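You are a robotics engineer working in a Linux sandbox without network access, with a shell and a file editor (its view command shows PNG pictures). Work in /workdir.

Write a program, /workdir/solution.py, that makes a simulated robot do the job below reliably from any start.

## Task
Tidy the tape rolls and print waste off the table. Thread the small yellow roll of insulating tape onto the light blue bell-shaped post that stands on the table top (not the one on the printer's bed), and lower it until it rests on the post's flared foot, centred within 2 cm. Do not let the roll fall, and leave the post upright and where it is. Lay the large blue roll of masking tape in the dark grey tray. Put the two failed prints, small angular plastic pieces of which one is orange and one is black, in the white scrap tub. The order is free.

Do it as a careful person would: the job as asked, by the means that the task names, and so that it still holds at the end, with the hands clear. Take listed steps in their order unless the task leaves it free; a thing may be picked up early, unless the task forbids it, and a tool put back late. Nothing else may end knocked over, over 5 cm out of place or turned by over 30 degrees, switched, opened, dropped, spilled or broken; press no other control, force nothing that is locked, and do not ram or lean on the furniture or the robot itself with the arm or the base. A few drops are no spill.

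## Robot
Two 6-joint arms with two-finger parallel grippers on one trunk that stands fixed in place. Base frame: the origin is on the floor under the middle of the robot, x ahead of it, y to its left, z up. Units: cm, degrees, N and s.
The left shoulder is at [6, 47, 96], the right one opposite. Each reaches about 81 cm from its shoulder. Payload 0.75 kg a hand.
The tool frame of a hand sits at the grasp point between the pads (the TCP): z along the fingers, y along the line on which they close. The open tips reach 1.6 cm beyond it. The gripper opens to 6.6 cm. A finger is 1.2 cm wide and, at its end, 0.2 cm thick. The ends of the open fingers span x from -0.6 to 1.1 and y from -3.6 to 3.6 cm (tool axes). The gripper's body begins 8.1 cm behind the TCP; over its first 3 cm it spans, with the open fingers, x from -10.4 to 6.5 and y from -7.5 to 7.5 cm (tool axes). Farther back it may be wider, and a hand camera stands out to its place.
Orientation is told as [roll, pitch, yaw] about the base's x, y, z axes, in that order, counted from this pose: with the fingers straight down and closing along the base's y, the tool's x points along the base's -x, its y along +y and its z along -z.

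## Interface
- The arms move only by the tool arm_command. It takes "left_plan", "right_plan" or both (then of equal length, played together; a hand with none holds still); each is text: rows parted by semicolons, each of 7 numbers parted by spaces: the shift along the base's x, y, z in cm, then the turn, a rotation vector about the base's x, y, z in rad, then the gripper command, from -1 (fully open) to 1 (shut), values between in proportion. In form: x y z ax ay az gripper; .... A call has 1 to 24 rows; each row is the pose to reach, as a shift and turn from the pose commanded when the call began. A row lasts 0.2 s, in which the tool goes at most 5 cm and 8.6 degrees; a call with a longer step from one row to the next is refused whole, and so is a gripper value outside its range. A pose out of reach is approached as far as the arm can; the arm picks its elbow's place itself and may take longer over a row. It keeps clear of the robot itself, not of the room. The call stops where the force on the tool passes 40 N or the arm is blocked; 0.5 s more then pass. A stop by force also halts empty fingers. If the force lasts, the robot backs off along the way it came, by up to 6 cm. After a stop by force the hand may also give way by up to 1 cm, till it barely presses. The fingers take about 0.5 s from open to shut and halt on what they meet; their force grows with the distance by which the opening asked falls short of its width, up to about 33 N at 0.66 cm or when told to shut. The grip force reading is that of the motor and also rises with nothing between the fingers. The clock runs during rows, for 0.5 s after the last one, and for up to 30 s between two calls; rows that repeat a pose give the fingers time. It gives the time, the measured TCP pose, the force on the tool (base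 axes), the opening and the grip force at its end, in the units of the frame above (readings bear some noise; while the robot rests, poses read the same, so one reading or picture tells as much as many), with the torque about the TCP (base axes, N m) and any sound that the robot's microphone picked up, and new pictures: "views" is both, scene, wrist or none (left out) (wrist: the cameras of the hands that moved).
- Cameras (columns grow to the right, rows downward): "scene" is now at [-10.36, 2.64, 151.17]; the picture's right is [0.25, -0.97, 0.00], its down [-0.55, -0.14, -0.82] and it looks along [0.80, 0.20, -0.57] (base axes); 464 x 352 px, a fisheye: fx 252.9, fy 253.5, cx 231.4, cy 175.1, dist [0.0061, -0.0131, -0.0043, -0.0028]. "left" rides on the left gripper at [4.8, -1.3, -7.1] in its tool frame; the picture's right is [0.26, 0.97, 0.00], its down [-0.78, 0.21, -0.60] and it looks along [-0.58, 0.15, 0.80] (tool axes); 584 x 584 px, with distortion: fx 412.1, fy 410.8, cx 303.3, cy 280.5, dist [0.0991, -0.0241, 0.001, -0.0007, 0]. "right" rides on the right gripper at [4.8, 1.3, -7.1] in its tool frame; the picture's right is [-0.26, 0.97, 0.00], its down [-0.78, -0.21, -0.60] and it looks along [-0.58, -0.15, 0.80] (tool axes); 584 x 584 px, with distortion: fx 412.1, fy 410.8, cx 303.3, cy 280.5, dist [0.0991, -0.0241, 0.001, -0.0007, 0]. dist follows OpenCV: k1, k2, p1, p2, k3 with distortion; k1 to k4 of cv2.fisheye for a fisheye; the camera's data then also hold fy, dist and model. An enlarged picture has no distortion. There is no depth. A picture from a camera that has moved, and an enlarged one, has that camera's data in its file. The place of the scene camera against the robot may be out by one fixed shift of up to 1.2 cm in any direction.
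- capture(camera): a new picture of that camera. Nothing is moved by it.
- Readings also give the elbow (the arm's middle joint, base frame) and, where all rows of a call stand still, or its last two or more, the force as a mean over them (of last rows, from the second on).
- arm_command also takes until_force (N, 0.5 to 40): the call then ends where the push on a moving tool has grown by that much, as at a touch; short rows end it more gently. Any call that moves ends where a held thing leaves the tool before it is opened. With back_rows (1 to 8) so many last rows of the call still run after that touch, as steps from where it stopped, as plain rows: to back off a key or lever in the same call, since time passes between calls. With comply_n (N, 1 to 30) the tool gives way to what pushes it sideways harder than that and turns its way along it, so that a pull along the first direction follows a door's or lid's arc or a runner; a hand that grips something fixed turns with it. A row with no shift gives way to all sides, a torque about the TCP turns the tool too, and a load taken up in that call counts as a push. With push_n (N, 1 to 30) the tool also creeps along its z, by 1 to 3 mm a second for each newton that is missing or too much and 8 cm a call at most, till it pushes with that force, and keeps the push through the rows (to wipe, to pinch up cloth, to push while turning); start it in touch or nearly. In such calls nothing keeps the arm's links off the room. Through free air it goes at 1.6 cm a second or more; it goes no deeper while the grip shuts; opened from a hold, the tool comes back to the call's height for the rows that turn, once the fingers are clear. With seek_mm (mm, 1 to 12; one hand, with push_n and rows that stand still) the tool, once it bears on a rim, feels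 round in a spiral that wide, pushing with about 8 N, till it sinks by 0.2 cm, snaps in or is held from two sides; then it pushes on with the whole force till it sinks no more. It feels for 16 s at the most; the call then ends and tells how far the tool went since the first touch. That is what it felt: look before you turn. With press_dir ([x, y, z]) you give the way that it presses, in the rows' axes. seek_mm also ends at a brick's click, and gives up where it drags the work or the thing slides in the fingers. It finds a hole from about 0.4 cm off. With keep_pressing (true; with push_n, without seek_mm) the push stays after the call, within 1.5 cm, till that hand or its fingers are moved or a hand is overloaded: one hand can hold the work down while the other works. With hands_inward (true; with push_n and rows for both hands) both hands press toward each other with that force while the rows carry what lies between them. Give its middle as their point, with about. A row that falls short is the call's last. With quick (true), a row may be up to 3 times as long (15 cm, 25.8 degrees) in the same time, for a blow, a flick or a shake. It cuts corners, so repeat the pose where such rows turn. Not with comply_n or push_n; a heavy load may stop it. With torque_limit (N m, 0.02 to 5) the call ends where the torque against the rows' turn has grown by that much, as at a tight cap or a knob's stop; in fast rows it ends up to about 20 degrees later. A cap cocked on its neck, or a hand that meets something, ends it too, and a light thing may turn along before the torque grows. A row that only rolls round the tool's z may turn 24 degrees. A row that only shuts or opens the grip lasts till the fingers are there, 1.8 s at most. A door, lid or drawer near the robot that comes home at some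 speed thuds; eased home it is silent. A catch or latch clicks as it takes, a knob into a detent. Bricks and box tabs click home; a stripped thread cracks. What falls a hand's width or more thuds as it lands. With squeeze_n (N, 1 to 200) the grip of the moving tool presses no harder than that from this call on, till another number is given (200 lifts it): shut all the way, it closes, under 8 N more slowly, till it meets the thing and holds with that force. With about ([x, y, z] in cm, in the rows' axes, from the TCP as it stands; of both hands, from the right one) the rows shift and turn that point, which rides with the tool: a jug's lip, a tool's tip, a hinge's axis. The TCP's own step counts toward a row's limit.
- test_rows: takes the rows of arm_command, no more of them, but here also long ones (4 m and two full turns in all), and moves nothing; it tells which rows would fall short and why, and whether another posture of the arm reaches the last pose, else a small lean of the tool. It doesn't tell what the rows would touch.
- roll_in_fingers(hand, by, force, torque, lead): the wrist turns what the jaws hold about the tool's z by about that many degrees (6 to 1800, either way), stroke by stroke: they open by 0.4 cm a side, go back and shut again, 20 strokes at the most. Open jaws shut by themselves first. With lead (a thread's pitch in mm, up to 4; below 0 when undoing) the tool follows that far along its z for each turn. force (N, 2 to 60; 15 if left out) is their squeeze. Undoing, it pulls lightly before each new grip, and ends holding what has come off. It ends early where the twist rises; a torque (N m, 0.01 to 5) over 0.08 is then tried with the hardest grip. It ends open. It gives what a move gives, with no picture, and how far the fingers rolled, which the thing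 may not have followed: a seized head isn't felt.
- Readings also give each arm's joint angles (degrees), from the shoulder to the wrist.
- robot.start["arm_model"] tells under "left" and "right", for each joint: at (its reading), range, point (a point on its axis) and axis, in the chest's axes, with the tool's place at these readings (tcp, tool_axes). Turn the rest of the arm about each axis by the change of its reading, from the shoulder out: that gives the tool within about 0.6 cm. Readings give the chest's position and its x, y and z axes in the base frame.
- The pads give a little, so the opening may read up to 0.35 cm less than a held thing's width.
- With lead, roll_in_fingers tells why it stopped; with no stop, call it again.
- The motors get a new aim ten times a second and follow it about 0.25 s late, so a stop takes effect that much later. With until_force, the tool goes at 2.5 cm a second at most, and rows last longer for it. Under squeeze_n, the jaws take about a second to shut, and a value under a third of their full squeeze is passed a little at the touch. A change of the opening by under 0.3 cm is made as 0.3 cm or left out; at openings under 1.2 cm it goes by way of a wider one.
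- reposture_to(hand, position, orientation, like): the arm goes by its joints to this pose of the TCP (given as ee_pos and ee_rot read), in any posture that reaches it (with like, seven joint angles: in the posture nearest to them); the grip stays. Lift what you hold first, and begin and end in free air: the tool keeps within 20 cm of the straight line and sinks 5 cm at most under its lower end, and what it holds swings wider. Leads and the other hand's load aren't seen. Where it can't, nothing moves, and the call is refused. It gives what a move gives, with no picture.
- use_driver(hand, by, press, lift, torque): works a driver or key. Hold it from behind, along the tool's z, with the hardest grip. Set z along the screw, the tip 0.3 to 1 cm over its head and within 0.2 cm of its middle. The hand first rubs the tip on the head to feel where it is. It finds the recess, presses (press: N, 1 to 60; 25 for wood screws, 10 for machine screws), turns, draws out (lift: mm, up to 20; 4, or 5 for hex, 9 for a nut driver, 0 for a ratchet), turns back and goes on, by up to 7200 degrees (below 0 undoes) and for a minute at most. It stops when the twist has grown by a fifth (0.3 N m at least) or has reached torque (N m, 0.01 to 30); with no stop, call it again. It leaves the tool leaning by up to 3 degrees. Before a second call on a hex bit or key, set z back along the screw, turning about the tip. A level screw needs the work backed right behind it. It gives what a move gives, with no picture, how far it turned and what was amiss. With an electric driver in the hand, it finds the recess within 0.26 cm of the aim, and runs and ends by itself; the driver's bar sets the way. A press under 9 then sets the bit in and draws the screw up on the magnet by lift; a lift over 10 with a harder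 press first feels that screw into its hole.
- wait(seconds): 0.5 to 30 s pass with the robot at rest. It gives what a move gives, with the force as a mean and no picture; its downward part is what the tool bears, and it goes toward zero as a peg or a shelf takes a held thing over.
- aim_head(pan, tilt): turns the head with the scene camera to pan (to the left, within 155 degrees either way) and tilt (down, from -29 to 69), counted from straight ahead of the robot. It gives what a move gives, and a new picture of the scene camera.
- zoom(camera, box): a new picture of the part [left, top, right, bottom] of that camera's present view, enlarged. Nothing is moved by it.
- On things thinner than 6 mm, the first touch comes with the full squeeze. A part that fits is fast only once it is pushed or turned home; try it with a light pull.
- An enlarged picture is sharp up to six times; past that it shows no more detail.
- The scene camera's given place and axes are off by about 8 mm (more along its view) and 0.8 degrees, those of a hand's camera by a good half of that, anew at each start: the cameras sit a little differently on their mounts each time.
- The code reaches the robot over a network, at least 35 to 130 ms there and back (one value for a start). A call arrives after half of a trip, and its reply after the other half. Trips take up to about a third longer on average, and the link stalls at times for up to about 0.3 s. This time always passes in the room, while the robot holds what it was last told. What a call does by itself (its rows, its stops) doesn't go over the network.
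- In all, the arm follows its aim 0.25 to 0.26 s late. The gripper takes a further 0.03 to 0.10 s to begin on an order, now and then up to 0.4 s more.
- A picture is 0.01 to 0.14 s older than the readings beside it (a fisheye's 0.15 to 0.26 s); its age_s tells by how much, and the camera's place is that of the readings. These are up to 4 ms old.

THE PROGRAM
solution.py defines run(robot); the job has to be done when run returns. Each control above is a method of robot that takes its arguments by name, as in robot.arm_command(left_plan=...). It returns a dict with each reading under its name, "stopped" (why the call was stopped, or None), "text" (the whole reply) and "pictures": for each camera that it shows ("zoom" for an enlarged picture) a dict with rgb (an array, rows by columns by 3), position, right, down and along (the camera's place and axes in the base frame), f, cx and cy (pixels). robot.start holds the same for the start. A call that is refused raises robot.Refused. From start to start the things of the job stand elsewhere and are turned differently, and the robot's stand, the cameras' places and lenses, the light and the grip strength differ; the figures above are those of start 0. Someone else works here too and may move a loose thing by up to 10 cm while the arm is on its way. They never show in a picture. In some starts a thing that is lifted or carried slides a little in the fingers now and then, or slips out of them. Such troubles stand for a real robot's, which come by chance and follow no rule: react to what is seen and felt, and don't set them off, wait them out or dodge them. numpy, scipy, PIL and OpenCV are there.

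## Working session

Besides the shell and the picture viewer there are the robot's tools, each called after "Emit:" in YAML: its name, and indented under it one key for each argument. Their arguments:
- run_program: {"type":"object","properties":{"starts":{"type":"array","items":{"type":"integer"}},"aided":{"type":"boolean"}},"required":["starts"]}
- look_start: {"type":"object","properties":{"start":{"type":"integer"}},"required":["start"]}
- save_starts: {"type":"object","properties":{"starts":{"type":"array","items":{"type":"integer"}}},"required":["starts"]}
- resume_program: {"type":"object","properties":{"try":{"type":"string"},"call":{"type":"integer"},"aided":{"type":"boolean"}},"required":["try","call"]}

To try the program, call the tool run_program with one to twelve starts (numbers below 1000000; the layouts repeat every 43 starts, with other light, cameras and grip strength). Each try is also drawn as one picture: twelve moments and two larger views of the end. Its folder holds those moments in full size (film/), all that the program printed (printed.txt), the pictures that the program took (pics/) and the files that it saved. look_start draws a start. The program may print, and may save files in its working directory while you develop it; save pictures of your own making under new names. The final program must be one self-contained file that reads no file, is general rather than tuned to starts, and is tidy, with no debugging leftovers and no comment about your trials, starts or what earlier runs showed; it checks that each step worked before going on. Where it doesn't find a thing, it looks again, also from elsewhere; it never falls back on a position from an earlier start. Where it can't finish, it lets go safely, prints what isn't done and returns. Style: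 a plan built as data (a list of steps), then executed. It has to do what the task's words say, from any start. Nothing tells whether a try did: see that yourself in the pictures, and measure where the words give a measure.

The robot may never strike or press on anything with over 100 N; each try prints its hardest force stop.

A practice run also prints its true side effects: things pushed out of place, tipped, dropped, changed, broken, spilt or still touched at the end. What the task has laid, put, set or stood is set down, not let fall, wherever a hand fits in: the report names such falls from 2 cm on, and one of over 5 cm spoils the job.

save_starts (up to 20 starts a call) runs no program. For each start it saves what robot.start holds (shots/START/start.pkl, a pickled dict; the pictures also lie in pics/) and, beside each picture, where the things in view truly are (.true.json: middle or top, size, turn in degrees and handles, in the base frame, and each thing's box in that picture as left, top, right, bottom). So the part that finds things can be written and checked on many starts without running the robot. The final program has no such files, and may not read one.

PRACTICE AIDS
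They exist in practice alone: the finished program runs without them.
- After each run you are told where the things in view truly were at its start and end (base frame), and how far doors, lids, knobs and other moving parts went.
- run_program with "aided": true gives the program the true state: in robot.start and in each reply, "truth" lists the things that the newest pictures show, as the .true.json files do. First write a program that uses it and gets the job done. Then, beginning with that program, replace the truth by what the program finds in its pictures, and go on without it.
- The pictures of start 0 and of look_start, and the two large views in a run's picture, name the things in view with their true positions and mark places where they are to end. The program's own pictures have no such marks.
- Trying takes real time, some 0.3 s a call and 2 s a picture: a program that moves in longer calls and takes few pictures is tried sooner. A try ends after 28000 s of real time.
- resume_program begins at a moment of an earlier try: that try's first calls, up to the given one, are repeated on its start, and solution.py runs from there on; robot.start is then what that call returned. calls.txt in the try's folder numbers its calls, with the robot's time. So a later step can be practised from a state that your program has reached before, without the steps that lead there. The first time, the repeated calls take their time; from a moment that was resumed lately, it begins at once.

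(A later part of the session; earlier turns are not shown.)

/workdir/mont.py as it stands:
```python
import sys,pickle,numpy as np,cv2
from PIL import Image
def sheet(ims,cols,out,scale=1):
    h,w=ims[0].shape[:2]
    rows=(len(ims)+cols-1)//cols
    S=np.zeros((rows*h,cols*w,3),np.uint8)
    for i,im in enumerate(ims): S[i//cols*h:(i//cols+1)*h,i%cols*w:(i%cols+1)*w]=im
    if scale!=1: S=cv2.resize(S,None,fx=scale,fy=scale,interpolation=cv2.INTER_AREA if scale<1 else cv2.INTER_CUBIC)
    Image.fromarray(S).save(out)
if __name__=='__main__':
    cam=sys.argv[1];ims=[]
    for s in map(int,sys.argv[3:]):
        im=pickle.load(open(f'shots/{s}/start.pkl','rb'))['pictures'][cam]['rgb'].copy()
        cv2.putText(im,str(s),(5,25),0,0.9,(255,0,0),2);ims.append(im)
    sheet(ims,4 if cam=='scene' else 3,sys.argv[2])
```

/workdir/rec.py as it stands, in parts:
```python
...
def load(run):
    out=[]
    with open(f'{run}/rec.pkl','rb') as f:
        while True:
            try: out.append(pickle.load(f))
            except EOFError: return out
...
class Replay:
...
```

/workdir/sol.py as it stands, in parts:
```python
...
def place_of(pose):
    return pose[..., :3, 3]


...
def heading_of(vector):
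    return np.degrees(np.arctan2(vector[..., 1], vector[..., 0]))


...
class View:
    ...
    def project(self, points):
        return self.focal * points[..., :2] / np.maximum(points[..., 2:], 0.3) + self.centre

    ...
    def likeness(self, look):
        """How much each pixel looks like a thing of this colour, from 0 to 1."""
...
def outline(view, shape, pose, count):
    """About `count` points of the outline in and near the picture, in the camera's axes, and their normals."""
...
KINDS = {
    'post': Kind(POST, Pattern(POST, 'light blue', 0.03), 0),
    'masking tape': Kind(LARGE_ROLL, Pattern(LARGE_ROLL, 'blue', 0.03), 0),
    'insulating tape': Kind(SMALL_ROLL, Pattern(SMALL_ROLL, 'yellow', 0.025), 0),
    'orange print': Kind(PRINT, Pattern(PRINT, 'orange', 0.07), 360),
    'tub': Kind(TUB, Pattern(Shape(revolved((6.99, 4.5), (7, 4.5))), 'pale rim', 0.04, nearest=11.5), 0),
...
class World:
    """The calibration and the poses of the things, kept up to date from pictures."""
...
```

Emit:
run_program:
  starts: [344,348,349,350,351,353]
  aided: true

```text
start 344: the program ran to its end; ended at 778 s after 333 calls; force stops 0; side effects: none; picture: runs/019_start344/film.png
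truly, at the start (base frame, cm): insulating tape middle [34.1, 23.0, 90.9], turned 12.0 degrees; light blue printed post middle [31.4, 9.8, 96.9], turned -90.0 degrees; masking tape middle [36.6, 39.6, 91.2], turned -62.0 degrees; finished parts tray middle [58.5, 10.5, 91.4], turned -88.0 degrees; failed print middle [28.8, -11.1, 91.3], turned 60.0 degrees; scrap tub middle [61.3, -6.2, 93.5], turned -90.0 degrees; failed print middle [40.5, -4.9, 91.3], turned -16.0 degrees; bed cleaner spray trigger middle [55.5, -36.7, 108.0], turned to -0.0 degrees (shut 0.0, open 20.0); bed cleaner spray middle [57.0, -34.0, 101.2], turned 60.0 degrees; stop key middle [65.4, 25.7, 106.1], slid to -0.0 (shut 0.0, open 0.3); print key middle [65.4, 29.3, 106.1], slid to -0.0 (shut 0.0, open 0.3); feed key middle [65.4, 25.7, 103.0], slid to -0.0 (shut 0.0, open 0.3); heat key middle [65.4, 29.3, 103.0], slid to -0.0 (shut 0.0, open 0.3); home key middle [65.4, 25.7, 99.9], slid to -0.0 (shut 0.0, open 0.3); bed key middle [65.4, 29.3, 99.9], slid to -0.0 (shut 0.0, open 0.3); printer power switch middle [65.2, 29.3, 96.7], turned to 14.0 degrees (shut -14.0, open 14.0)
truly, at the end (base frame, cm): insulating tape middle [31.4, 9.8, 95.8], turned 33.0 degrees; light blue printed post middle [31.4, 9.9, 96.9], turned -90.0 degrees; masking tape middle [58.7, 10.7, 91.6], turned -79.0 degrees; finished parts tray middle [58.5, 10.5, 91.4], turned -88.0 degrees; scrap tub middle [61.5, -5.8, 93.5], turned -89.0 degrees; failed print middle [51.1, -2.5, 91.3], turned -61.0 degrees; bed cleaner spray trigger middle [55.5, -36.7, 108.0], turned to -0.0 degrees (shut 0.0, open 20.0); bed cleaner spray middle [57.0, -34.0, 101.2], turned 60.0 degrees; hex key middle [55.0, 64.0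, 90.2], turned -78.0 degrees; pliers middle [57.3, 41.0, 90.8], turned 82.0 degrees
truly, parts that move: bed cleaner spray trigger turns from 0 (shut) to 20 (open) degrees: -0 at the start, -0 to -0 on the way, -0 at the end; stop key slides from 0 (shut) to 3 (open) mm: -0 at the start, -0 to -0 on the way, -0 at the end; print key slides from 0 (shut) to 3 (open) mm: -0 at the start, -0 to -0 on the way, -0 at the end; feed key slides from 0 (shut) to 3 (open) mm: -0 at the start, -0 to -0 on the way, -0 at the end; heat key slides from 0 (shut) to 3 (open) mm: -0 at the start, -0 to -0 on the way, -0 at the end; home key slides from 0 (shut) to 3 (open) mm: -0 at the start, -0 to -0 on the way, -0 at the end; bed key slides from 0 (shut) to 3 (open) mm: -0 at the start, -0 to -0 on the way, -0 at the end; printer power switch turns from -14 (shut) to 14 (open) degrees: 14 at the start, 14 to 14 on the way, 14 at the end
not done: the black print to the tub (last trouble: the black print is not where it was)

start 348: the program ran to its end; ended at 513 s after 243 calls; force stops 0; side effects: none; picture: runs/019_start348/film.png
truly, at the start (base frame, cm): insulating tape middle [35.2, 8.5, 90.9], turned 43.0 degrees; light blue printed post middle [36.0, -5.8, 96.9], turned -90.0 degrees; masking tape middle [35.7, 26.9, 91.2], turned 118.0 degrees; finished parts tray middle [58.5, 5.5, 91.4], turned -88.0 degrees; failed print middle [45.8, -5.8, 91.3], turned 38.0 degrees; scrap tub middle [54.5, -11.8, 93.5], turned 0.0 degrees; failed print middle [47.2, -21.1, 91.3], turned -6.0 degrees; filament curl middle [56.4, -11.8, 91.1], turned 0.0 degrees; sponge middle [56.0, -24.0, 91.6]; stop key middle [65.4, 20.6, 106.1], slid to -0.0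 (shut 0.0, open 0.3); feed key middle [65.4, 20.6, 103.0], slid to -0.0 (shut 0.0, open 0.3); print key middle [65.4, 24.3, 106.1], slid to -0.0 (shut 0.0, open 0.3); heat key middle [65.4, 24.3, 103.0], slid to -0.0 (shut 0.0, open 0.3); home key middle [65.4, 20.6, 99.9], slid to -0.0 (shut 0.0, open 0.3); bed key middle [65.4, 24.3, 99.9], slid to -0.0 (shut 0.0, open 0.3); bed cleaner spray middle [57.0, -39.0, 101.2], turned 60.0 degrees
truly, at the end (base frame, cm): insulating tape middle [36.1, -5.8, 95.8], turned 39.0 degrees; light blue printed post middle [36.1, -5.8, 96.9], turned -91.0 degrees; masking tape middle [58.5, 6.5, 91.6], turned 130.0 degrees; finished parts tray middle [58.5, 5.5, 91.4], turned -88.0 degrees; scrap tub middle [54.5, -11.8, 93.5], turned 0.0 degrees; bed cleaner spray trigger middle [55.5, -41.7, 108.0], turned to -0.0 degrees (shut 0.0, open 20.0); bed cleaner spray middle [57.0, -39.0, 101.2], turned 60.0 degrees; hex key middle [55.0, 59.0, 90.2], turned -78.0 degrees; pliers middle [57.3, 36.0, 90.8], turned 82.0 degrees
truly, parts that move: stop key slides from 0 (shut) to 3 (open) mm: -0 at the start, -0 to -0 on the way, -0 at the end; feed key slides from 0 (shut) to 3 (open) mm: -0 at the start, -0 to -0 on the way, -0 at the end; print key slides from 0 (shut) to 3 (open) mm: -0 at the start, -0 to -0 on the way, -0 at the end; heat key slides from 0 (shut) to 3 (open) mm: -0 at the start, -0 to -0 on the way, -0 at the end; home key slides from 0 (shut) to 3 (open) mm: -0 at the start, -0 to -0 on the way, -0 at the end; bed key slides from 0 (shut) to 3 (open) mm: -0 at the start, -0 to -0 on the way, -0 at the end; bed cleaner spray trigger turns from 0 (shut) to 20 (open) degrees: -0 at the start, -0 to -0 on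 the way, -0 at the end; head cable chain slides from 0 (shut) to 55 (open) mm: 0 at the start, 0 to 0 on the way, 0 at the end

start 349: the program ran to its end; ended at 726 s after 353 calls; force stops 0; side effects: masking tape was dropped, not set down; picture: runs/019_start349/film.png
truly, at the start (base frame, cm): insulating tape middle [36.3, -7.0, 90.9], turned 153.0 degrees; light blue printed post middle [47.0, -14.3, 96.9], turned -90.0 degrees; masking tape middle [38.1, 18.8, 91.2], turned 15.0 degrees; finished parts tray middle [58.5, -14.5, 91.4], turned -88.0 degrees; failed print middle [48.0, -32.7, 91.3], turned 125.0 degrees; scrap tub middle [58.0, -32.0, 93.5], turned -90.0 degrees; failed print middle [41.3, -32.1, 91.3], turned 80.0 degrees; hex key middle [55.0, 39.0, 90.2], turned -78.0 degrees; printed test cube middle [58.5, 56.0, 91.0], turned 21.0 degrees; sponge middle [56.0, -44.0, 91.6]; filament curl middle [59.6, -31.1, 91.1], turned -40.0 degrees; printed gear middle [55.0, 65.0, 90.8], turned -90.0 degrees; bed cleaner spray trigger middle [55.5, -61.7, 108.0], turned to -0.0 degrees (shut 0.0, open 20.0); bed cleaner spray middle [57.0, -59.0, 101.2], turned 60.0 degrees; printed gear middle [59.8, 69.5, 90.8], turned -53.0 degrees
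truly, at the end (base frame, cm): insulating tape middle [47.0, -14.3, 95.8], turned -172.0 degrees; light blue printed post middle [47.0, -14.3, 96.9], turned -90.0 degrees; masking tape middle [55.3, -8.5, 93.5], turned 3.0 degrees; finished parts tray middle [60.2, -16.9, 91.4], turned -89.0 degrees; scrap tub middle [58.1, -32.0, 93.5], turned -90.0 degrees; failed print middle [57.6, -31.9, 94.0], turned 100.0 degrees; bed cleaner spray trigger middle [55.5, -61.7, 108.0], turned to -0.0 degrees (shut 0.0, open 20.0); bed cleaner spray middle [57.0, -59.0, 101.2], turned 60.0 degrees; sponge middle [56.0, -44.0, 91.6]; hex key middle [55.0, 39.0, 90.2], turned -78.0 degrees; printed test cube middle [58.5, 56.0, 91.0], turned 21.0 degrees; printed gear middle [55.0, 65.0, 90.8], turned -90.0 degrees
truly, parts that move: bed cleaner spray trigger turns from 0 (shut) to 20 (open) degrees: -0 at the start, -0 to -0 on the way, -0 at the end; bench scale tare button slides from 0 (shut) to 2 (open) mm: -0 at the start, -0 to -0 on the way, -0 at the end; filament dryer door turns from 0 (shut) to 110 (open) degrees: 0 at the start, 0 to 0 on the way, 0 at the end; dryer dial turns from 0 (shut) to 240 (open) degrees: 0 at the start, 0 to 0 on the way, 0 at the end; head cable chain slides from 0 (shut) to 55 (open) mm: 0 at the start, 0 to 0 on the way, 0 at the end; print key slides from 0 (shut) to 3 (open) mm: -0 at the start, -0 to -0 on the way, -0 at the end; heat key slides from 0 (shut) to 3 (open) mm: -0 at the start, -0 to -0 on the way, -0 at the end; stop key slides from 0 (shut) to 3 (open) mm: -0 at the start, -0 to -0 on the way, -0 at the end
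not done: the masking tape to the tray (last trouble: the fingers missed the masking tape)

start 350: the program ran to its end; ended at 423 s after 224 calls; force stops 0; side effects: none; picture: runs/019_start350/film.png
truly, at the start (base frame, cm): insulating tape middle [35.8, 24.6, 90.9], turned 103.0 degrees; light blue printed post middle [31.2, 10.8, 96.9], turned -90.0 degrees; masking tape middle [40.7, 45.0, 91.2], turned 173.0 degrees; finished parts tray middle [58.5, 15.5, 91.4], turned -88.0 degrees; failed print middle [40.9, -11.8, 91.3], turned -90.0 degrees; scrap tub middle [58.0, -2.0, 93.5], turned -90.0 degrees; failed print middle [47.3, -2.1, 91.3], turned -65.0 degrees; stop key middle [65.4, 30.7, 106.1], slid to -0.0 (shut 0.0, open 0.3); print key middle [65.4, 34.3, 106.1], slid to -0.0 (shut 0.0, open 0.3); feed key middle [65.4, 30.7, 103.0], slid to -0.0 (shut 0.0, open 0.3); heat key middle [65.4, 34.3, 103.0], slid to -0.0 (shut 0.0, open 0.3); home key middle [65.4, 30.7, 99.9], slid to -0.0 (shut 0.0, open 0.3); bed cleaner spray middle [57.0, -29.0, 101.2], turned 60.0 degrees; bed key middle [65.4, 34.3, 99.9], slid to -0.0 (shut 0.0, open 0.3); printer power switch middle [65.2, 34.3, 96.7], turned to 14.0 degrees (shut -14.0, open 14.0); pliers middle [57.3, 46.0, 90.8], turned 82.0 degrees
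truly, at the end (base frame, cm): insulating tape middle [31.4, 10.9, 95.8], turned 87.0 degrees; light blue printed post middle [31.4, 10.9, 96.9], turned -90.0 degrees; masking tape middle [58.7, 15.6, 91.6], turned 161.0 degrees; finished parts tray middle [58.5, 15.5, 91.4], turned -88.0 degrees; scrap tub middle [58.0, -2.0, 93.5], turned -90.0 degrees; bed cleaner spray trigger middle [55.5, -31.7, 108.0], turned to -0.0 degrees (shut 0.0, open 20.0); bed cleaner spray middle [57.0, -29.0, 101.2], turned 60.0 degrees; pliers middle [57.3, 46.0, 90.8], turned 82.0 degrees
truly, parts that move: stop key slides from 0 (shut) to 3 (open) mm: -0 at the start, -0 to -0 on the way, -0 at the end; print key slides from 0 (shut) to 3 (open) mm: -0 at the start, -0 to -0 on the way, -0 at the end; feed key slides from 0 (shut) to 3 (open) mm: -0 at the start, -0 to -0 on the way, -0 at the end; heat key slides from 0 (shut) to 3 (open) mm: -0 at the start, -0 to -0 on the way, -0 at the end; home key slides from 0 (shut) to 3 (open) mm: -0 at the start, -0 to -0 on the way, -0 at the end; bed key slides from 0 (shut) to 3 (open) mm: -0 at the start, -0 to -0 on the way, -0 at the end; printer power switch turns from -14 (shut) to 14 (open) degrees: 14 at the start, 14 to 14 on the way, 14 at the end; bed cleaner spray trigger turns from 0 (shut) to 20 (open) degrees: -0 at the start, -0 to -0 on the way, -0 at the end

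start 351: the program ran to its end; ended at 452 s after 208 calls; force stops 0; side effects: none; picture: runs/019_start351/film.png
truly, at the start (base frame, cm): insulating tape middle [34.2, 18.0, 90.9], turned 31.0 degrees; light blue printed post middle [45.3, 11.5, 96.9], turned -90.0 degrees; masking tape middle [40.4, 41.6, 91.2], turned -114.0 degrees; finished parts tray middle [58.5, 15.5, 91.4], turned -88.0 degrees; failed print middle [35.8, 2.1, 91.3], turned -94.0 degrees; scrap tub middle [58.0, -2.0, 93.5], turned -90.0 degrees; failed print middle [36.1, -5.9, 91.3], turned 83.0 degrees; bed cleaner spray trigger middle [55.5, -31.7, 108.0], turned to -0.0 degrees (shut 0.0, open 20.0); bed cleaner spray middle [57.0, -29.0, 101.2], turned 60.0 degrees; stop key middle [65.4, 30.7, 106.1], slid to -0.0 (shut 0.0, open 0.3); feed key middle [65.4, 30.7, 103.0], slid to -0.0 (shut 0.0, open 0.3); print key middle [65.4, 34.3, 106.1], slid to -0.0 (shut 0.0, open 0.3); heat key middle [65.4, 34.3, 103.0], slid to -0.0 (shut 0.0, open 0.3); home key middle [65.4, 30.7, 99.9], slid to -0.0 (shut 0.0, open 0.3); bed key middle [65.4, 34.3, 99.9], slid to -0.0 (shut 0.0, open 0.3); printer power switch middle [65.2, 34.3, 96.7], turned to 14.0 degrees (shut -14.0, open 14.0)
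truly, at the end (base frame, cm): insulating tape middle [45.4, 11.4, 95.8], turned 122.0 degrees; light blue printed post middle [45.5, 11.4, 96.9], turned -90.0 degrees; masking tape middle [58.5, 15.6, 91.6], turned -122.0 degrees; finished parts tray middle [58.5, 15.5, 91.4], turned -88.0 degrees; scrap tub middle [58.0, -2.0, 93.5], turned -90.0 degrees; bed cleaner spray trigger middle [55.5, -31.7, 108.0], turned to -0.0 degrees (shut 0.0, open 20.0); bed cleaner spray middle [57.0, -29.0, 101.2], turned 60.0 degrees; pliers middle [57.3, 46.0, 90.8], turned 82.0 degrees
truly, parts that move: bed cleaner spray trigger turns from 0 (shut) to 20 (open) degrees: -0 at the start, -0 to -0 on the way, -0 at the end; stop key slides from 0 (shut) to 3 (open) mm: -0 at the start, -0 to -0 on the way, -0 at the end; feed key slides from 0 (shut) to 3 (open) mm: -0 at the start, -0 to -0 on the way, -0 at the end; print key slides from 0 (shut) to 3 (open) mm: -0 at the start, -0 to -0 on the way, -0 at the end; heat key slides from 0 (shut) to 3 (open) mm: -0 at the start, -0 to -0 on the way, -0 at the end; home key slides from 0 (shut) to 3 (open) mm: -0 at the start, -0 to -0 on the way, -0 at the end; bed key slides from 0 (shut) to 3 (open) mm: -0 at the start, -0 to -0 on the way, -0 at the end; printer power switch turns from -14 (shut) to 14 (open) degrees: 14 at the start, 14 to 14 on the way, 14 at the end

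start 353: the program ran to its end; ended at 292 s after 163 calls; force stops 0; side effects: none; picture: runs/019_start353/film.png
truly, at the start (base frame, cm): insulating tape middle [37.0, 19.2, 90.9], turned -106.0 degrees; light blue printed post middle [36.1, 5.4, 96.9], turned -90.0 degrees; masking tape middle [29.7, 38.8, 91.2], turned -81.0 degrees; finished parts tray middle [54.4, 17.7, 91.4], turned 101.0 degrees; failed print middle [41.1, -3.2, 91.3], turned 8.0 degrees; scrap tub middle [52.0, -0.8, 93.5], turned 180.0 degrees; failed print middle [44.0, -12.1, 91.3], turned -69.0 degrees; filament curl middle [52.9, 0.8, 91.1], turned -80.0 degrees; bed cleaner spray trigger middle [55.5, -31.7, 108.0], turned to -0.0 degrees (shut 0.0, open 20.0); sponge middle [56.0, -14.0, 91.6]; stop key middle [65.4, 30.6, 106.1], slid to -0.0 (shut 0.0, open 0.3); feed key middle [65.4, 30.6, 103.0], slid to -0.0 (shut 0.0, open 0.3); print key middle [65.4, 34.3, 106.1], slid to -0.0 (shut 0.0, open 0.3); home key middle [65.4, 30.6, 99.9], slid to -0.0 (shut 0.0, open 0.3); heat key middle [65.4, 34.3, 103.0], slid to -0.0 (shut 0.0, open 0.3); bed cleaner spray middle [57.0, -29.0, 101.2], turned 60.0 degrees
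truly, at the end (base frame, cm): insulating tape middle [36.1, 5.4, 95.8], turned -118.0 degrees; light blue printed post middle [36.1, 5.4, 96.9], turned -90.0 degrees; masking tape middle [54.5, 17.7, 91.6], turned -84.0 degrees; finished parts tray middle [54.4, 17.7, 91.4], turned 101.0 degrees; scrap tub middle [52.0, -0.8, 93.5], turned 180.0 degrees; bed cleaner spray trigger middle [55.5, -31.7, 108.0], turned to -0.0 degrees (shut 0.0, open 20.0); bed cleaner spray middle [57.0, -29.0, 101.2], turned 60.0 degrees; pliers middle [57.3, 46.0, 90.8], turned 82.0 degrees
truly, parts that move: bed cleaner spray trigger turns from 0 (shut) to 20 (open) degrees: -0 at the start, -0 to -0 on the way, -0 at the end; stop key slides from 0 (shut) to 3 (open) mm: -0 at the start, -0 to -0 on the way, -0 at the end; feed key slides from 0 (shut) to 3 (open) mm: -0 at the start, -0 to -0 on the way, -0 at the end; print key slides from 0 (shut) to 3 (open) mm: -0 at the start, -0 to -0 on the way, -0 at the end; home key slides from 0 (shut) to 3 (open) mm: -0 at the start, -0 to -0 on the way, -0 at the end; heat key slides from 0 (shut) to 3 (open) mm: -0 at the start, -0 to -0 on the way, -0 at the end; bench scale tare button slides from 0 (shut) to 2 (open) mm: -0 at the start, -0 to -0 on the way, -0 at the end; filament dryer door turns from 0 (shut) to 110 (open) degrees: 0 at the start, 0 to 0 on the way, 0 at the end
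```

```bash
cd /workdir; for s in 344 348 349 350 351 353; do echo "== $s"; grep -E "faults|FAULT|TROUBLE|in tub|scout|find" runs/019_start$s/log.txt | cut -c1-90 | tr -s ' ' | tr '\n' ';'; echo; done; cat lg.sh lk.py
```

```text
== 344
 0 faults mid:b:0.4 twist:o:50 twist:m:15 twist:y:25; 18 FAULT twist:o:50; 33 in tub orange print False; 35 in tub orange print False; 37 in tub orange print False; 54 FAULT mid:b:0.4; 58 TROUBLE the black print has left the fingers; 81 TROUBLE the fingers missed the black print; 99 TROUBLE the fingers missed the black print;121 TROUBLE the fingers missed the black print;136 TROUBLE the black print is not where it was;151 TROUBLE the way to the black print has changed;170 FAULT twist:m:15;173 TROUBLE the way to the tray has changed;209 FAULT twist:y:25;212 TROUBLE the insulating tape has turned in the fingers;218 TROUBLE the way to the post has changed;269 TROUBLE the black print is not where it was;281 TROUBLE the black print is not where it was;293 TROUBLE the black print is not where it was;305 TROUBLE the black print is not where it was;317 TROUBLE the black print is not where it was;329 TROUBLE the black print is not where it was;
== 348
 0 faults slip:m slip:y mid:o:0.5; 6 find orange print; 6 scout left orange print; 31 FAULT mid:o:0.5; 35 TROUBLE the orange print has left the fingers; 44 TROUBLE the right hand has no room for the orange print; 97 in tub orange print True;128 in tub black print True;144 FAULT slip:m;148 TROUBLE the masking tape has left the fingers;200 FAULT slip:y;202 TROUBLE the right hand has no room to put the insulating tape down;
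== 349
 0 faults mid:m:0.5 mid:y:0.5 mid:o:0.8; 18 FAULT mid:o:0.8; 22 TROUBLE the orange print has left the fingers; 27 find orange print; 34 scout left orange print; 41 scout right orange print; 49 in tub orange print False; 51 in tub orange print True; 82 in tub black print True; 90 TROUBLE the masking tape is out of sight;106 FAULT mid:m:0.5;110 TROUBLE the masking tape has left the fingers;127 TROUBLE the fingers missed the masking tape;145 TROUBLE the fingers missed the masking tape;163 TROUBLE the fingers missed the masking tape;181 TROUBLE the fingers missed the masking tape;201 FAULT mid:y:0.5;205 TROUBLE the insulating tape has left the fingers;256 TROUBLE the fingers missed the masking tape;274 TROUBLE the fingers missed the masking tape;292 TROUBLE the fingers missed the masking tape;310 TROUBLE the fingers missed the masking tape;328 TROUBLE the fingers missed the masking tape;346 TROUBLE the fingers missed the masking tape;
== 350
 0 faults fail:o fail:o fail:m fail:m fail:y fail:y; 18 FAULT fail:o; 18 TROUBLE injected; 21 FAULT fail:o; 21 TROUBLE injected; 58 in tub orange print True; 90 in tub black print False; 92 in tub black print False; 94 in tub black print False;110 FAULT fail:m;110 TROUBLE injected;113 FAULT fail:m;113 TROUBLE injected;161 TROUBLE the way to the insulating tape has changed;178 FAULT fail:y;178 TROUBLE injected;181 FAULT fail:y;181 TROUBLE injected;
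== 351
 0 faults slip:b slip:o mid:y:0.9; 18 FAULT slip:o; 21 TROUBLE the orange print has left the fingers; 54 in tub orange print True; 71 FAULT slip:b; 75 TROUBLE the black print has left the fingers;113 in tub black print True;164 FAULT mid:y:0.9;168 TROUBLE the insulating tape has left the fingers;
== 353
 0 faults goal:o:6:5 goal:m:-5:6 goal:y:4:-6; 18 FAULT goal:o:6:5; 21 TROUBLE the way to the tub has changed; 39 in tub orange print True; 70 in tub black print True; 80 TROUBLE the masking tape is out of sight; 96 FAULT goal:m:-5:6; 99 TROUBLE the way to the tray has changed;135 FAULT goal:y:4:-6;138 TROUBLE the way to the post has changed;
#!/bin/sh
# lg.sh run from to [regex to keep]
awk -v a=$2 -v b=$3 '$1>=a && $1<=b' runs/$1/log.txt | grep -E "${4:-.}" | grep -vE "recover|grip 6.6 -> " | sed 's/deg q / /; s/ up \[[^]]*\]//; s/  */ /g' | cut -c1-${5:-150}
import sys,glob,cv2,os,numpy as np
from mont import sheet
d=sys.argv[1]; cols=int(sys.argv[2]); sc=float(sys.argv[3]); ims=[]
for a in sys.argv[4:]:
    lo,hi=(list(map(int,a.split('-')))*2)[:2] if '-' not in a else map(int,a.split('-'))
    for n in range(lo,hi+1):
        im=cv2.imread(f"{d}/looks/{n:03d}.jpg") if os.path.exists(f"{d}/looks/{n:03d}.jpg") else None
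        if im is None: continue
        im=cv2.resize(im[...,::-1],(584,584)) if im.shape[1]<700 else cv2.resize(im[...,::-1],(584,int(584*im.shape[0]/im.shape[1])))
        im=np.ascontiguousarray(np.pad(im,((0,584-im.shape[0]),(0,0),(0,0)))); cv2.putText(im,str(n),(20,45),0,1.1,(255,0,0),2); ims.append(im)
sheet(ims,cols,'v/a.png',sc)
```

```bash
cd /workdir; ./lg.sh 019_start344 18 83 "look|search|grasp|grip|TROU|FAULT|slide|inspect" 165; cat > tr.py <<'E'
"""true states of a thing through a run"""
import sys,rec
last=None
for i,(n,k,r) in enumerate(rec.load('runs/'+sys.argv[1])):
    if not isinstance(r,dict) or not int(sys.argv[3])<=i<=int(sys.argv[4]): continue
    now=[(t['centre'],t['yaw'],t.get('tilt'),t.get('foot_top_z')) for t in r.get('truth') or [] if sys.argv[2] in t['name']]
    if now and now!=last: print(i,now); last=now
E
python tr.py 019_start344 print 54 160 | grep -v "96.9" | cut -c1-200 | head; python tr.py 019_start344 failed 54 330 | cut -c1-200; python lk.py runs/019_start344 4 0.55 58-81
```

```text
 18 look r oran+0.90/0 inhand [1.13 -1.17 2.94] relerr [0.02 0.65 0.04]
 18 FAULT twist:o:50
 20 look r oran+0.62/1 tray+1.00/3 inhand [2.19 -1.12 1.34] relerr [-0.65 -0.65 0.29]
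 21 look h post+1.00/1 tub+1.00/1 tray+0.96/2 blac+1.00/4 inhand [2.19 -1.12 1.34] relerr [-0.64 -0.66 0.27]
 22 slide r [60.9 -7.0 100.1] err [-0.15 -0.17 -0.06] 0.3 [37 50 43 3 40 4] w 1.66
 23 look r oran+0.57/0 tray+1.00/0 inhand [2.18 -1.10 1.35] relerr [-0.64 -0.60 0.30]
 24 slide r [61.8 -6.5 98.1] err [-0.04 -0.00 -0.09] 0.3 [37 53 40 4 39 4] w 1.66
 25 look r oran+0.61/0 inhand [2.21 -1.09 1.34] relerr [-0.62 -0.71 0.34]
 26 slide r [62.5 -6.0 96.4] err [-0.07 -0.04 -0.12] 0.3 [36 56 38 4 38 4] w 1.66
 27 look r oran+0.59/6 inhand [2.01 -1.03 1.41] relerr [0.05 -0.26 0.37]
 28 grip 2.7 -> 2.66
 29 slide r [61.8 -6.4 98.1] err [-0.08 -0.14 -0.18] 0.3 [36 53 41 4 39 4] w 2.66
 30 slide r [61.0 -7.0 100.1] err [0.02 -0.03 -0.20] 0.5 [37 51 42 3 41 4] w 2.66
 31 slide r [60.1 -7.5 102.1] err [-0.15 -0.06 -0.17] 0.1 [37 47 44 4 41 4] w 2.66
 33 look r fing NO0.57/15 tray+1.00/0
 35 look r fing+0.82/4 oran NO0.24/4 tub+0.89/8
 37 look r fing+0.84/3 oran NO0.20/3 tub+0.93/2
 42 look h post+1.00/3 mask+1.00/1 insu+0.92/20 tub+1.00/13 tray+1.00/4 blac+1.00/3
 42 search orange print False 0.70 
 42 grasp left black print 17.4 [2.9 38.3 0.9]
 42 grasp right black print 5.4 [0.3 26.1 -1.0]
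 42 grasp left black print 2.3 [2.2 39.2 1.2]
 42 grasp right black print 1.2 [0.4 1.8 1.5]
 42 grasp left black print 26.0 [3.5 39.6 -0.4]
 42 grasp left black print 4.0 [2.3 38.3 -1.1]
 42 grasp right black print 2.3 [0.6 1.7 1.2]
 42 grasp right black print 5.3 [0.8 33.2 0.1]
 42 inspect right tub
 44 look r fing+0.77/3 tub+0.92/0
 44 inspect right black print
 46 look r fing+0.98/2 tub+1.00/2 tray+0.98/2 blac+0.99/2
 46 grasp right black print 5.3 [0.3 32.0 1.4]
 48 look r fing+0.98/2 mask+0.92/3 insu+1.00/2 tray+1.00/3 blac+0.85/1
 49 grip 2.8 -> 2.82
 50 slide r [39.6 -5.9 92.9] err [0.07 -0.06 0.12] 0.3 [47 31 82 24 38 -41] w 2.82
 51 look r tray+0.87/1 blac+0.64/2
 52 grip 0.0 -> 1.28
 53 slide r [39.5 -5.8 97.1] err [-0.01 -0.05 0.04] 0.3 [47 29 78 21 44 -37] w 1.28
 54 look r blac+0.86/15 inhand [1.51 -1.49 2.54] relerr [0.06 0.50 -0.11]
 54 FAULT mid:b:0.4
 56 grip 2.8 -> 2.78
 57 grip 0.0 -> 0.00
 58 TROUBLE the black print has left the fingers
 64 look h post+1.00/3 mask+1.00/0 insu+0.91/19 tub+1.00/3 tray+0.98/3
 64 search black print True 0.98 [51.3 -5.1 89.8] yaw -62
 64 grasp left black print 44.2 [3.4 44.9 -1.5]
 64 grasp right black print 5.3 [0.8 29.4 -0.1]
 64 grasp left black print 16.7 [3.1 44.9 -1.5]
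 64 grasp right black print 0.4 [0.4 25.1 0.5]
 64 grasp left black print 20.0 [2.0 36.6 0.7]
 64 grasp left black print 17.0 [3.5 44.6 -1.5]
 64 grasp right black print 0.5 [0.3 25.1 -0.0]
 64 grasp right black print 5.2 [0.4 32.6 0.2]
 64 inspect right tub
 66 look r fing+0.79/2 tub+0.93/0
 66 inspect right black print
 68 look r fing+0.98/2 tub+0.83/2 tray+1.00/3 blac+0.98/2
 68 search black print True 0.98 [51.2 -5.1 90.0] yaw 119
 68 grasp right black print 5.5 [2.7 29.6 1.0]
 70 look r fing+0.96/1 tub+0.98/1 tray+0.92/2 blac+0.59/0
 71 grip 2.8 -> 2.78
 72 slide r [51.4 -6.5 93.0] err [0.10 0.25 0.52] 0.4 [46 46 56 -9 48 22] w 2.78
 73 look r tub+1.00/1 tray+0.80/1 blac+0.68/3
 74 slide r [51.0 -6.7 97.0] err [0.02 0.02 0.16] 0.3 [46 43 53 -9 53 21] w 2.78
 75 slide r [51.4 -6.6 92.8] err [0.07 -0.02 -0.15] 0.1 [45 46 57 -9 47 22] w 2.78
 76 look r tub NO0.52/51 tray NO0.70/1 blac+0.62/2
 77 slide r [51.0 -6.7 97.0] err [-0.02 -0.04 -0.10] 0.2 [46 44 53 -9 53 22] w 2.78
 78 slide r [51.3 -6.5 93.0] err [-0.02 0.02 -0.08] 0.1 [46 46 57 -10 47 23] w 2.78
 79 look r tub+0.98/12 tray+0.80/1 blac+0.62/6
 80 grip 0.0 -> 0.00
 81 grip 2.8 -> 2.82
 81 TROUBLE the fingers missed the black print
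 82 slide r [51.0 -6.8 97.0] err [0.01 0.01 0.06] 0.3 [46 44 53 -9 53 21] w 2.82
54 [([61.3, -4.7, 91.7], -69.0, 0, [90.4, 92.9]), ([40.4, -4.7, 95.7], -13.0, 12, [93.9, 97.4])]
55 [([61.3, -4.7, 91.7], -69.0, 0, [90.4, 92.9]), ([49.9, -4.1, 100.4], -32.0, 14, [98.6, 102.3])]
56 [([61.3, -4.7, 91.7], -69.0, 0, [90.4, 92.9]), ([51.0, -3.6, 91.3], -61.0, 0, [90.0, 92.5])]
72 [([61.3, -4.7, 91.7], -69.0, 0, [90.4, 92.9]), ([51.1, -3.5, 91.2], -61.0, 0, [90.0, 92.5])]
73 [([61.3, -4.7, 91.7], -69.0, 0, [90.4, 92.9]), ([51.2, -3.5, 91.2], -61.0, 0, [90.0, 92.5])]
74 [([61.3, -4.7, 91.7], -69.0, 0, [90.4, 92.9]), ([51.2, -3.4, 91.3], -61.0, 0, [90.0, 92.5])]
78 [([61.3, -4.7, 91.7], -69.0, 0, [90.4, 92.9]), ([51.2, -3.3, 91.3], -61.0, 0, [90.0, 92.5])]
96 [([61.3, -4.7, 91.7], -69.0, 0, [90.4, 92.9]), ([51.2, -3.2, 91.3], -61.0, 0, [90.0, 92.5])]
99 [([61.3, -4.7, 91.7], -69.0, 0, [90.4, 92.9]), ([51.0, -2.7, 91.3], -61.0, 0, [90.0, 92.5])]
115 [([61.3, -4.7, 91.7], -69.0, 0, [90.4, 92.9]), ([51.1, -2.6, 91.2], -61.0, 0, [90.0, 92.5])]
117 [([61.3, -4.7, 91.7], -69.0, 0, [90.4, 92.9]), ([51.1, -2.6, 91.3], -61.0, 0, [90.0, 92.5])]
118 [([61.3, -4.7, 91.7], -69.0, 0, [90.4, 92.9]), ([51.1, -2.5, 91.3], -61.0, 0, [90.0, 92.5])]Traceback (most recent call last):
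  File "/workdir/tr.py", line 6, in <module>
    now=[(t['centre'],t['yaw'],t.get('tilt'),t.get('foot_top_z')) for t in r.get('truth') or [] if sys.argv[2] in t['name']]
                      ~^^^^^^^
KeyError: 'yaw'
```

View /workdir/v/a.png

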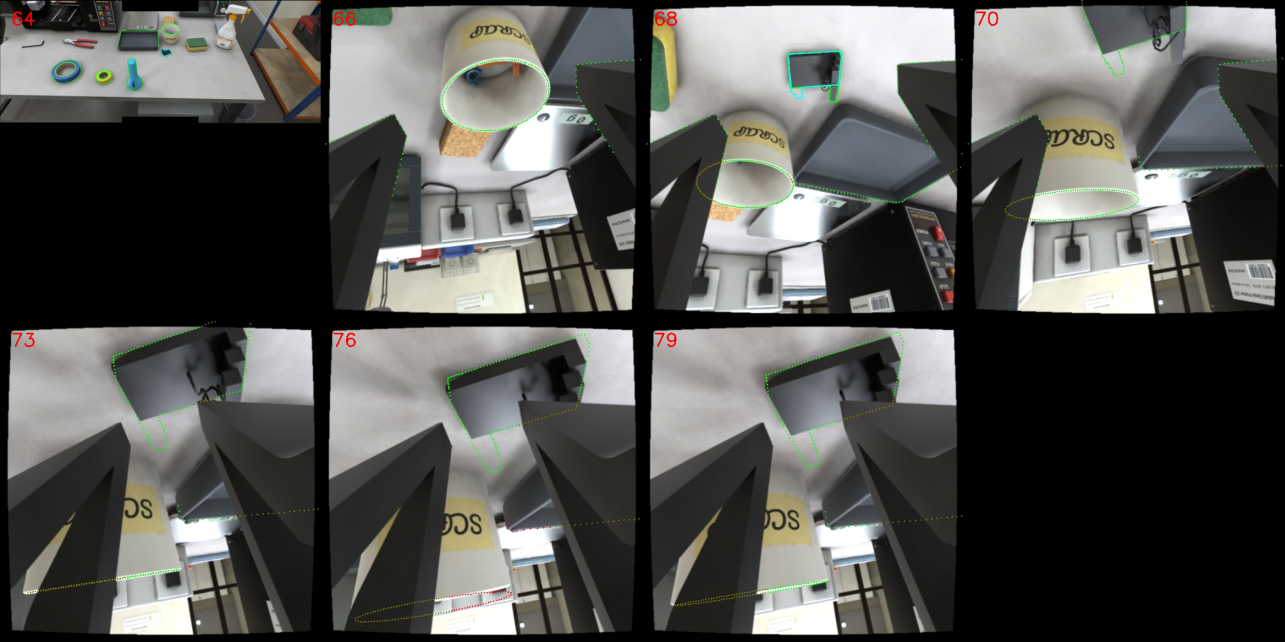

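```bash
cd /workdir; cat > d1.py <<'E'
"""replay up to a call, then show the candidates of the search there"""
import sys,os,spy,rec,sol,pickle,numpy as np,cv2,fault
from sol import *
d,at=sys.argv[1],int(sys.argv[2]); os.makedirs('/tmp/rp',exist_ok=True)
fl=open(d+'/log.txt').readline().split()[2:] if 'faults' in open(d+'/log.txt').readline() else []
fault.next_faults=lambda:fl
_s=World.search
def search(W,view,cam,name,spots):
    if spy.S.rb.n>=at:
        arms={k:dict(joints=a.joints,width=a.width,reading=a.reading,shoulder=a.shoulder) for k,a in W.arms.items()}
        for a in W.arms.values(): a.robot=None
        pickle.dump((W,view,cam,name,spots),open(f'/tmp/s_{d[-3:]}_{at}.pkl','wb')); raise rec.End('saved')
    return _s(W,view,cam,name,spots)
World.search=search
os.chdir('/tmp/rp')
try: fault.go(rec.Replay('/workdir/'+d))
except rec.End as e: print(e,spy.S.rb.n)
E
cat > d2.py <<'E'
import sys,pickle,sol,numpy as np,cv2,inspect
from sol import *
from mont import sheet
W,view,cam,name,spots=pickle.load(open(sys.argv[1],'rb'))
def tr(f,e,a):
    if f.f_code.co_name!='search': return None
    def loc(f,e,a):
        if e=='return': globals()['LOC']=dict(f.f_locals)
        return loc
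    return loc
sys.settrace(tr); W.search(view,cam,name,spots); sys.settrace(None)
found=sorted(LOC['found'],key=lambda e:-e[0]); ims=[]
for m,b,f in found[:8]:
    T=LOC['to_base']@f.pose; print(f'{m:.2f} sup {f.support:.2f} exp {f.exposure:.2f} sur {f.surprise:.1f}',place_of(T).round(1),f'yaw {heading_of(T[:3,0]):.0f} up',T[:3,2].round(2))
    P,n=outline(view,KINDS[name].pattern.shape,f.pose,160); uv=view.project(P); c=uv.mean(0).astype(int); h=int(np.ptp(uv,axis=0).max()*0.8); k=300/(2*h)
    M=np.array([[k,0,150-k*c[0]],[0,k,150-k*c[1]]],float)
    im=cv2.warpAffine(np.clip(view.colours*180,0,255).astype(np.uint8),M,(300,300))
    if not ims: ims+= [im.copy(),cv2.cvtColor(cv2.warpAffine(np.uint8(view.likeness(KINDS[name].pattern.look)*255),M,(300,300)),cv2.COLOR_GRAY2RGB)]
    for u in uv: cv2.circle(im,tuple(np.int32(M@np.r_[u,1]).tolist()),1,(0,255,0),-1)
    ims.append(im)
sheet(ims[:8],4,'v/a.png')
E
OMP_NUM_THREADS=1 python d1.py runs/019_start344 68; python d2.py /tmp/s_344_68.pkl
```

```text
saved 68
2.01 sup 0.81 exp 1.00 sur 0.5 [51.2 -5.1 90. ] yaw 119 up [0.02 0.02 1.  ]
2.00 sup 0.81 exp 1.00 sur 1.0 [51.2 -5.1 90. ] yaw 119 up [0.02 0.02 1.  ]
1.89 sup 0.78 exp 1.00 sur 8.9 [50.8 -5.1 91. ] yaw 111 up [ 0.16 -0.21 -0.96]
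1.88 sup 0.98 exp 1.00 sur 0.6 [51.4 -5.  89.6] yaw -62 up [-0.04 -0.01  1.  ]
1.87 sup 0.81 exp 1.00 sur 1.2 [51.2 -5.1 90. ] yaw 119 up [0.02 0.02 1.  ]
1.83 sup 0.77 exp 1.00 sur 9.1 [50.7 -5.1 91.1] yaw 110 up [ 0.1  -0.24 -0.97]
1.80 sup 0.82 exp 1.00 sur 10.9 [50.3 -6.  91.6] yaw -53 up [ 0.72  0.63 -0.29]
1.79 sup 0.84 exp 1.00 sur 11.9 [50.3 -5.9 91.5] yaw -55 up [ 0.73  0.6  -0.32]
```

View /workdir/v/a.png

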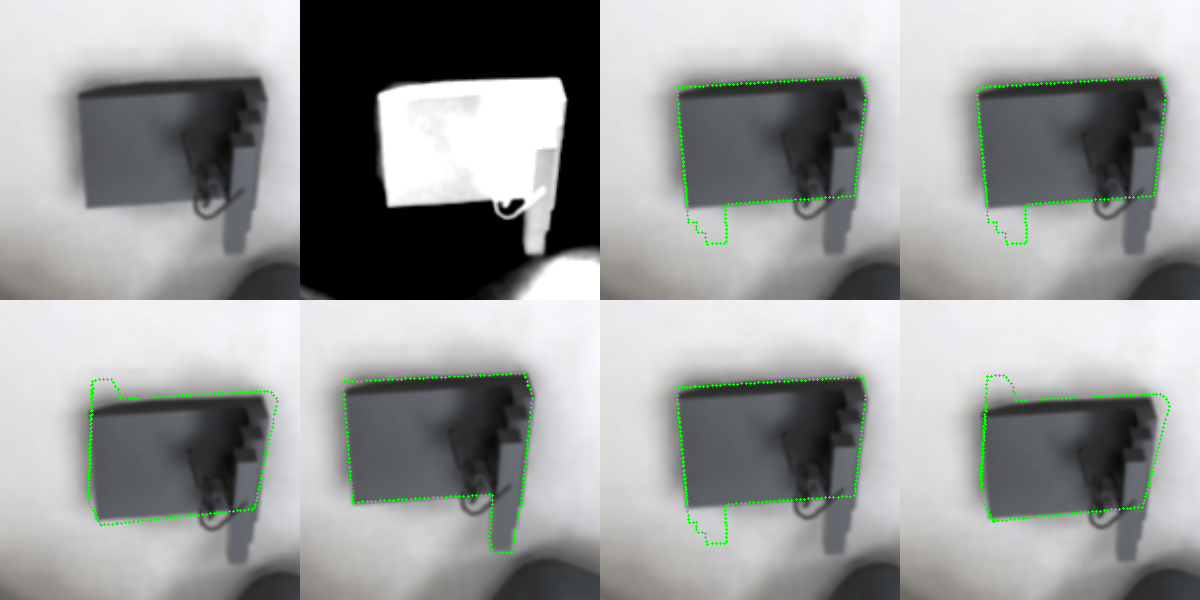

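```bash
cd /workdir; ./lg.sh 019_start344 122 152 "look|search|TROU|inspect" 140;  ./lg.sh 019_start344 255 269 "look|search|TROU|inspect" 140; python lk.py runs/019_start344 4 0.55 126-137 257-269; cp v/a.png v/b.png; echo; ./lg.sh 019_start349 106 128 "look|search|grasp|grip|TROU|FAULT|slide|inspect" 150; python tr.py 019_start349 masking 106 200; python lk.py runs/019_start349 4 0.55 108-127
```

```text
128 look h post+1.00/3 mask+1.00/0 insu+0.92/17 tub+1.00/0 tray+1.00/2 blac+0.59/2
128 inspect right tub
130 look r fing+0.75/2 tub+0.92/1
130 inspect right black print
132 look r fing+0.98/1 tub+0.85/1 tray+1.00/1 blac+0.80/4
132 search black print False 0.92 
134 look r fing+0.95/2 tub+1.00/2 tray+1.00/5 blac+0.67/3
134 search black print False 0.73 
136 look r fing+0.98/2 tub+1.00/1 tray+0.96/3 blac+0.65/13
136 search black print False 0.91 
136 TROUBLE the black print is not where it was
140 look h post+1.00/4 mask+1.00/0 insu+0.92/17 tub+1.00/0 tray+0.99/3 blac+0.61/1
140 inspect right tub
142 look r fing+0.81/2 tub+0.92/1
142 inspect right black print
144 look r fing+0.98/1 tub+0.83/1 tray+1.00/1 blac+0.83/2
144 search black print True 0.92 [51.5 -4.3 90.2] yaw 118
146 search black print False 0.83 
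146 look r fing+0.95/2 tub+1.00/1 tray+0.88/2 blac NO0.50/1 blac NO0.55/0
147 look h post+1.00/3 tray+0.97/1 blac+0.82/4
150 search black print False 0.62 
150 look r tub NO0.44/6 tray+0.83/1 blac NO0.55/3 blac NO0.50/2
151 look h post+1.00/2 tray+1.00/1
151 TROUBLE the way to the black print has changed
255 inspect left insulating tape
257 look l fing+0.93/3 post+1.00/2 insu+1.00/0 tub+1.00/2 tray+1.00/1 blac+0.98/2
261 look h post+1.00/3 mask+0.96/6 insu+1.00/0 tub+1.00/1 tray+0.99/6 blac+0.95/1
261 inspect right tub
263 look r fing+0.77/2 mask+0.96/0 tub+0.93/1
263 inspect right black print
265 look r fing+0.96/3 mask+0.98/1 tub+0.83/1 tray+1.00/1 blac+0.89/4
265 search black print False 0.91 
267 look r fing+0.91/2 mask+0.99/3 tub+0.95/1 tray+1.00/2 blac+0.76/3
267 search black print False 0.92 
269 look r fing+0.95/2 mask+0.97/2 tub+1.00/0 tray+0.95/3 blac+0.91/4
269 search black print False 0.91 
269 TROUBLE the black print is not where it was

106 look r mask+0.95/1 inhand [1.33 4.53 2.08] relerr [0.20 0.01 -0.11]
106 FAULT mid:m:0.5
108 grip 3.4 -> 3.35
109 grip 0.0 -> 0.00
110 TROUBLE the masking tape has left the fingers
116 search masking tape True 0.98 [53.4 -3.4 90.9] yaw 2
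116 look h post+1.00/0 mask NO0.19/4 insu+0.83/18 tub+1.00/0 tray+1.00/2 mask NO0.14/6
116 grasp left masking tape 233.3 [58.2 48.0 0.0]
116 grasp right masking tape 2.4 [8.1 27.8 0.1]
116 inspect right tray
118 look r fing+0.93/1 post+1.00/3 tub+1.00/5 tray+1.00/3
118 inspect right masking tape
120 look r fing+0.98/1 post+1.00/1 mask+1.00/12 tray+1.00/2
120 grasp right masking tape 2.1 [9.7 27.1 0.4]
122 look r fing+0.88/1 mask+1.00/1
123 grip 3.6 -> 3.59
124 slide r [48.8 -0.6 94.0] err [-0.02 -0.02 0.20] 0.3 [47 52 44 1 58 -9] w 3.59
125 look r mask+1.00/0
126 grip 0.0 -> 0.00
127 grip 3.6 -> 3.56
127 TROUBLE the fingers missed the masking tape
128 slide r [48.8 -0.6 98.0] err [0.01 -0.08 -0.36] 0.2 [47 52 37 1 65 -9] w 3.59
106 [([33.6, 15.3, 94.8], 19.0, 0, [93.6, 96.1])]
107 [([51.2, -3.5, 107.2], 24.0, 9, [104.9, 109.5])]
108 [([51.7, -3.2, 93.0], 19.0, 19, [89.5, 96.4])]
126 [([51.4, -3.5, 93.2], 14.0, 21, [89.1, 97.2])]
127 [([52.3, -4.6, 93.1], 9.0, 20, [89.2, 97.0])]
128 [([52.2, -4.7, 93.1], 8.0, 21, [89.2, 97.0])]
144 [([52.2, -4.7, 93.2], 6.0, 22, [89.0, 97.4])]
145 [([53.2, -5.8, 93.3], 2.0, 24, [89.0, 97.7])]
162 [([53.1, -5.7, 93.3], 2.0, 24, [89.0, 97.6])]
163 [([53.1, -5.7, 93.3], 2.0, 23, [89.0, 97.6])]
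180 [([53.2, -5.7, 93.3], 1.0, 23, [89.0, 97.6])]
181 [([54.2, -6.9, 93.4], 2.0, 25, [88.9, 98.0])]
182 [([54.2, -6.9, 93.5], 2.0, 25, [88.9, 98.0])]
```

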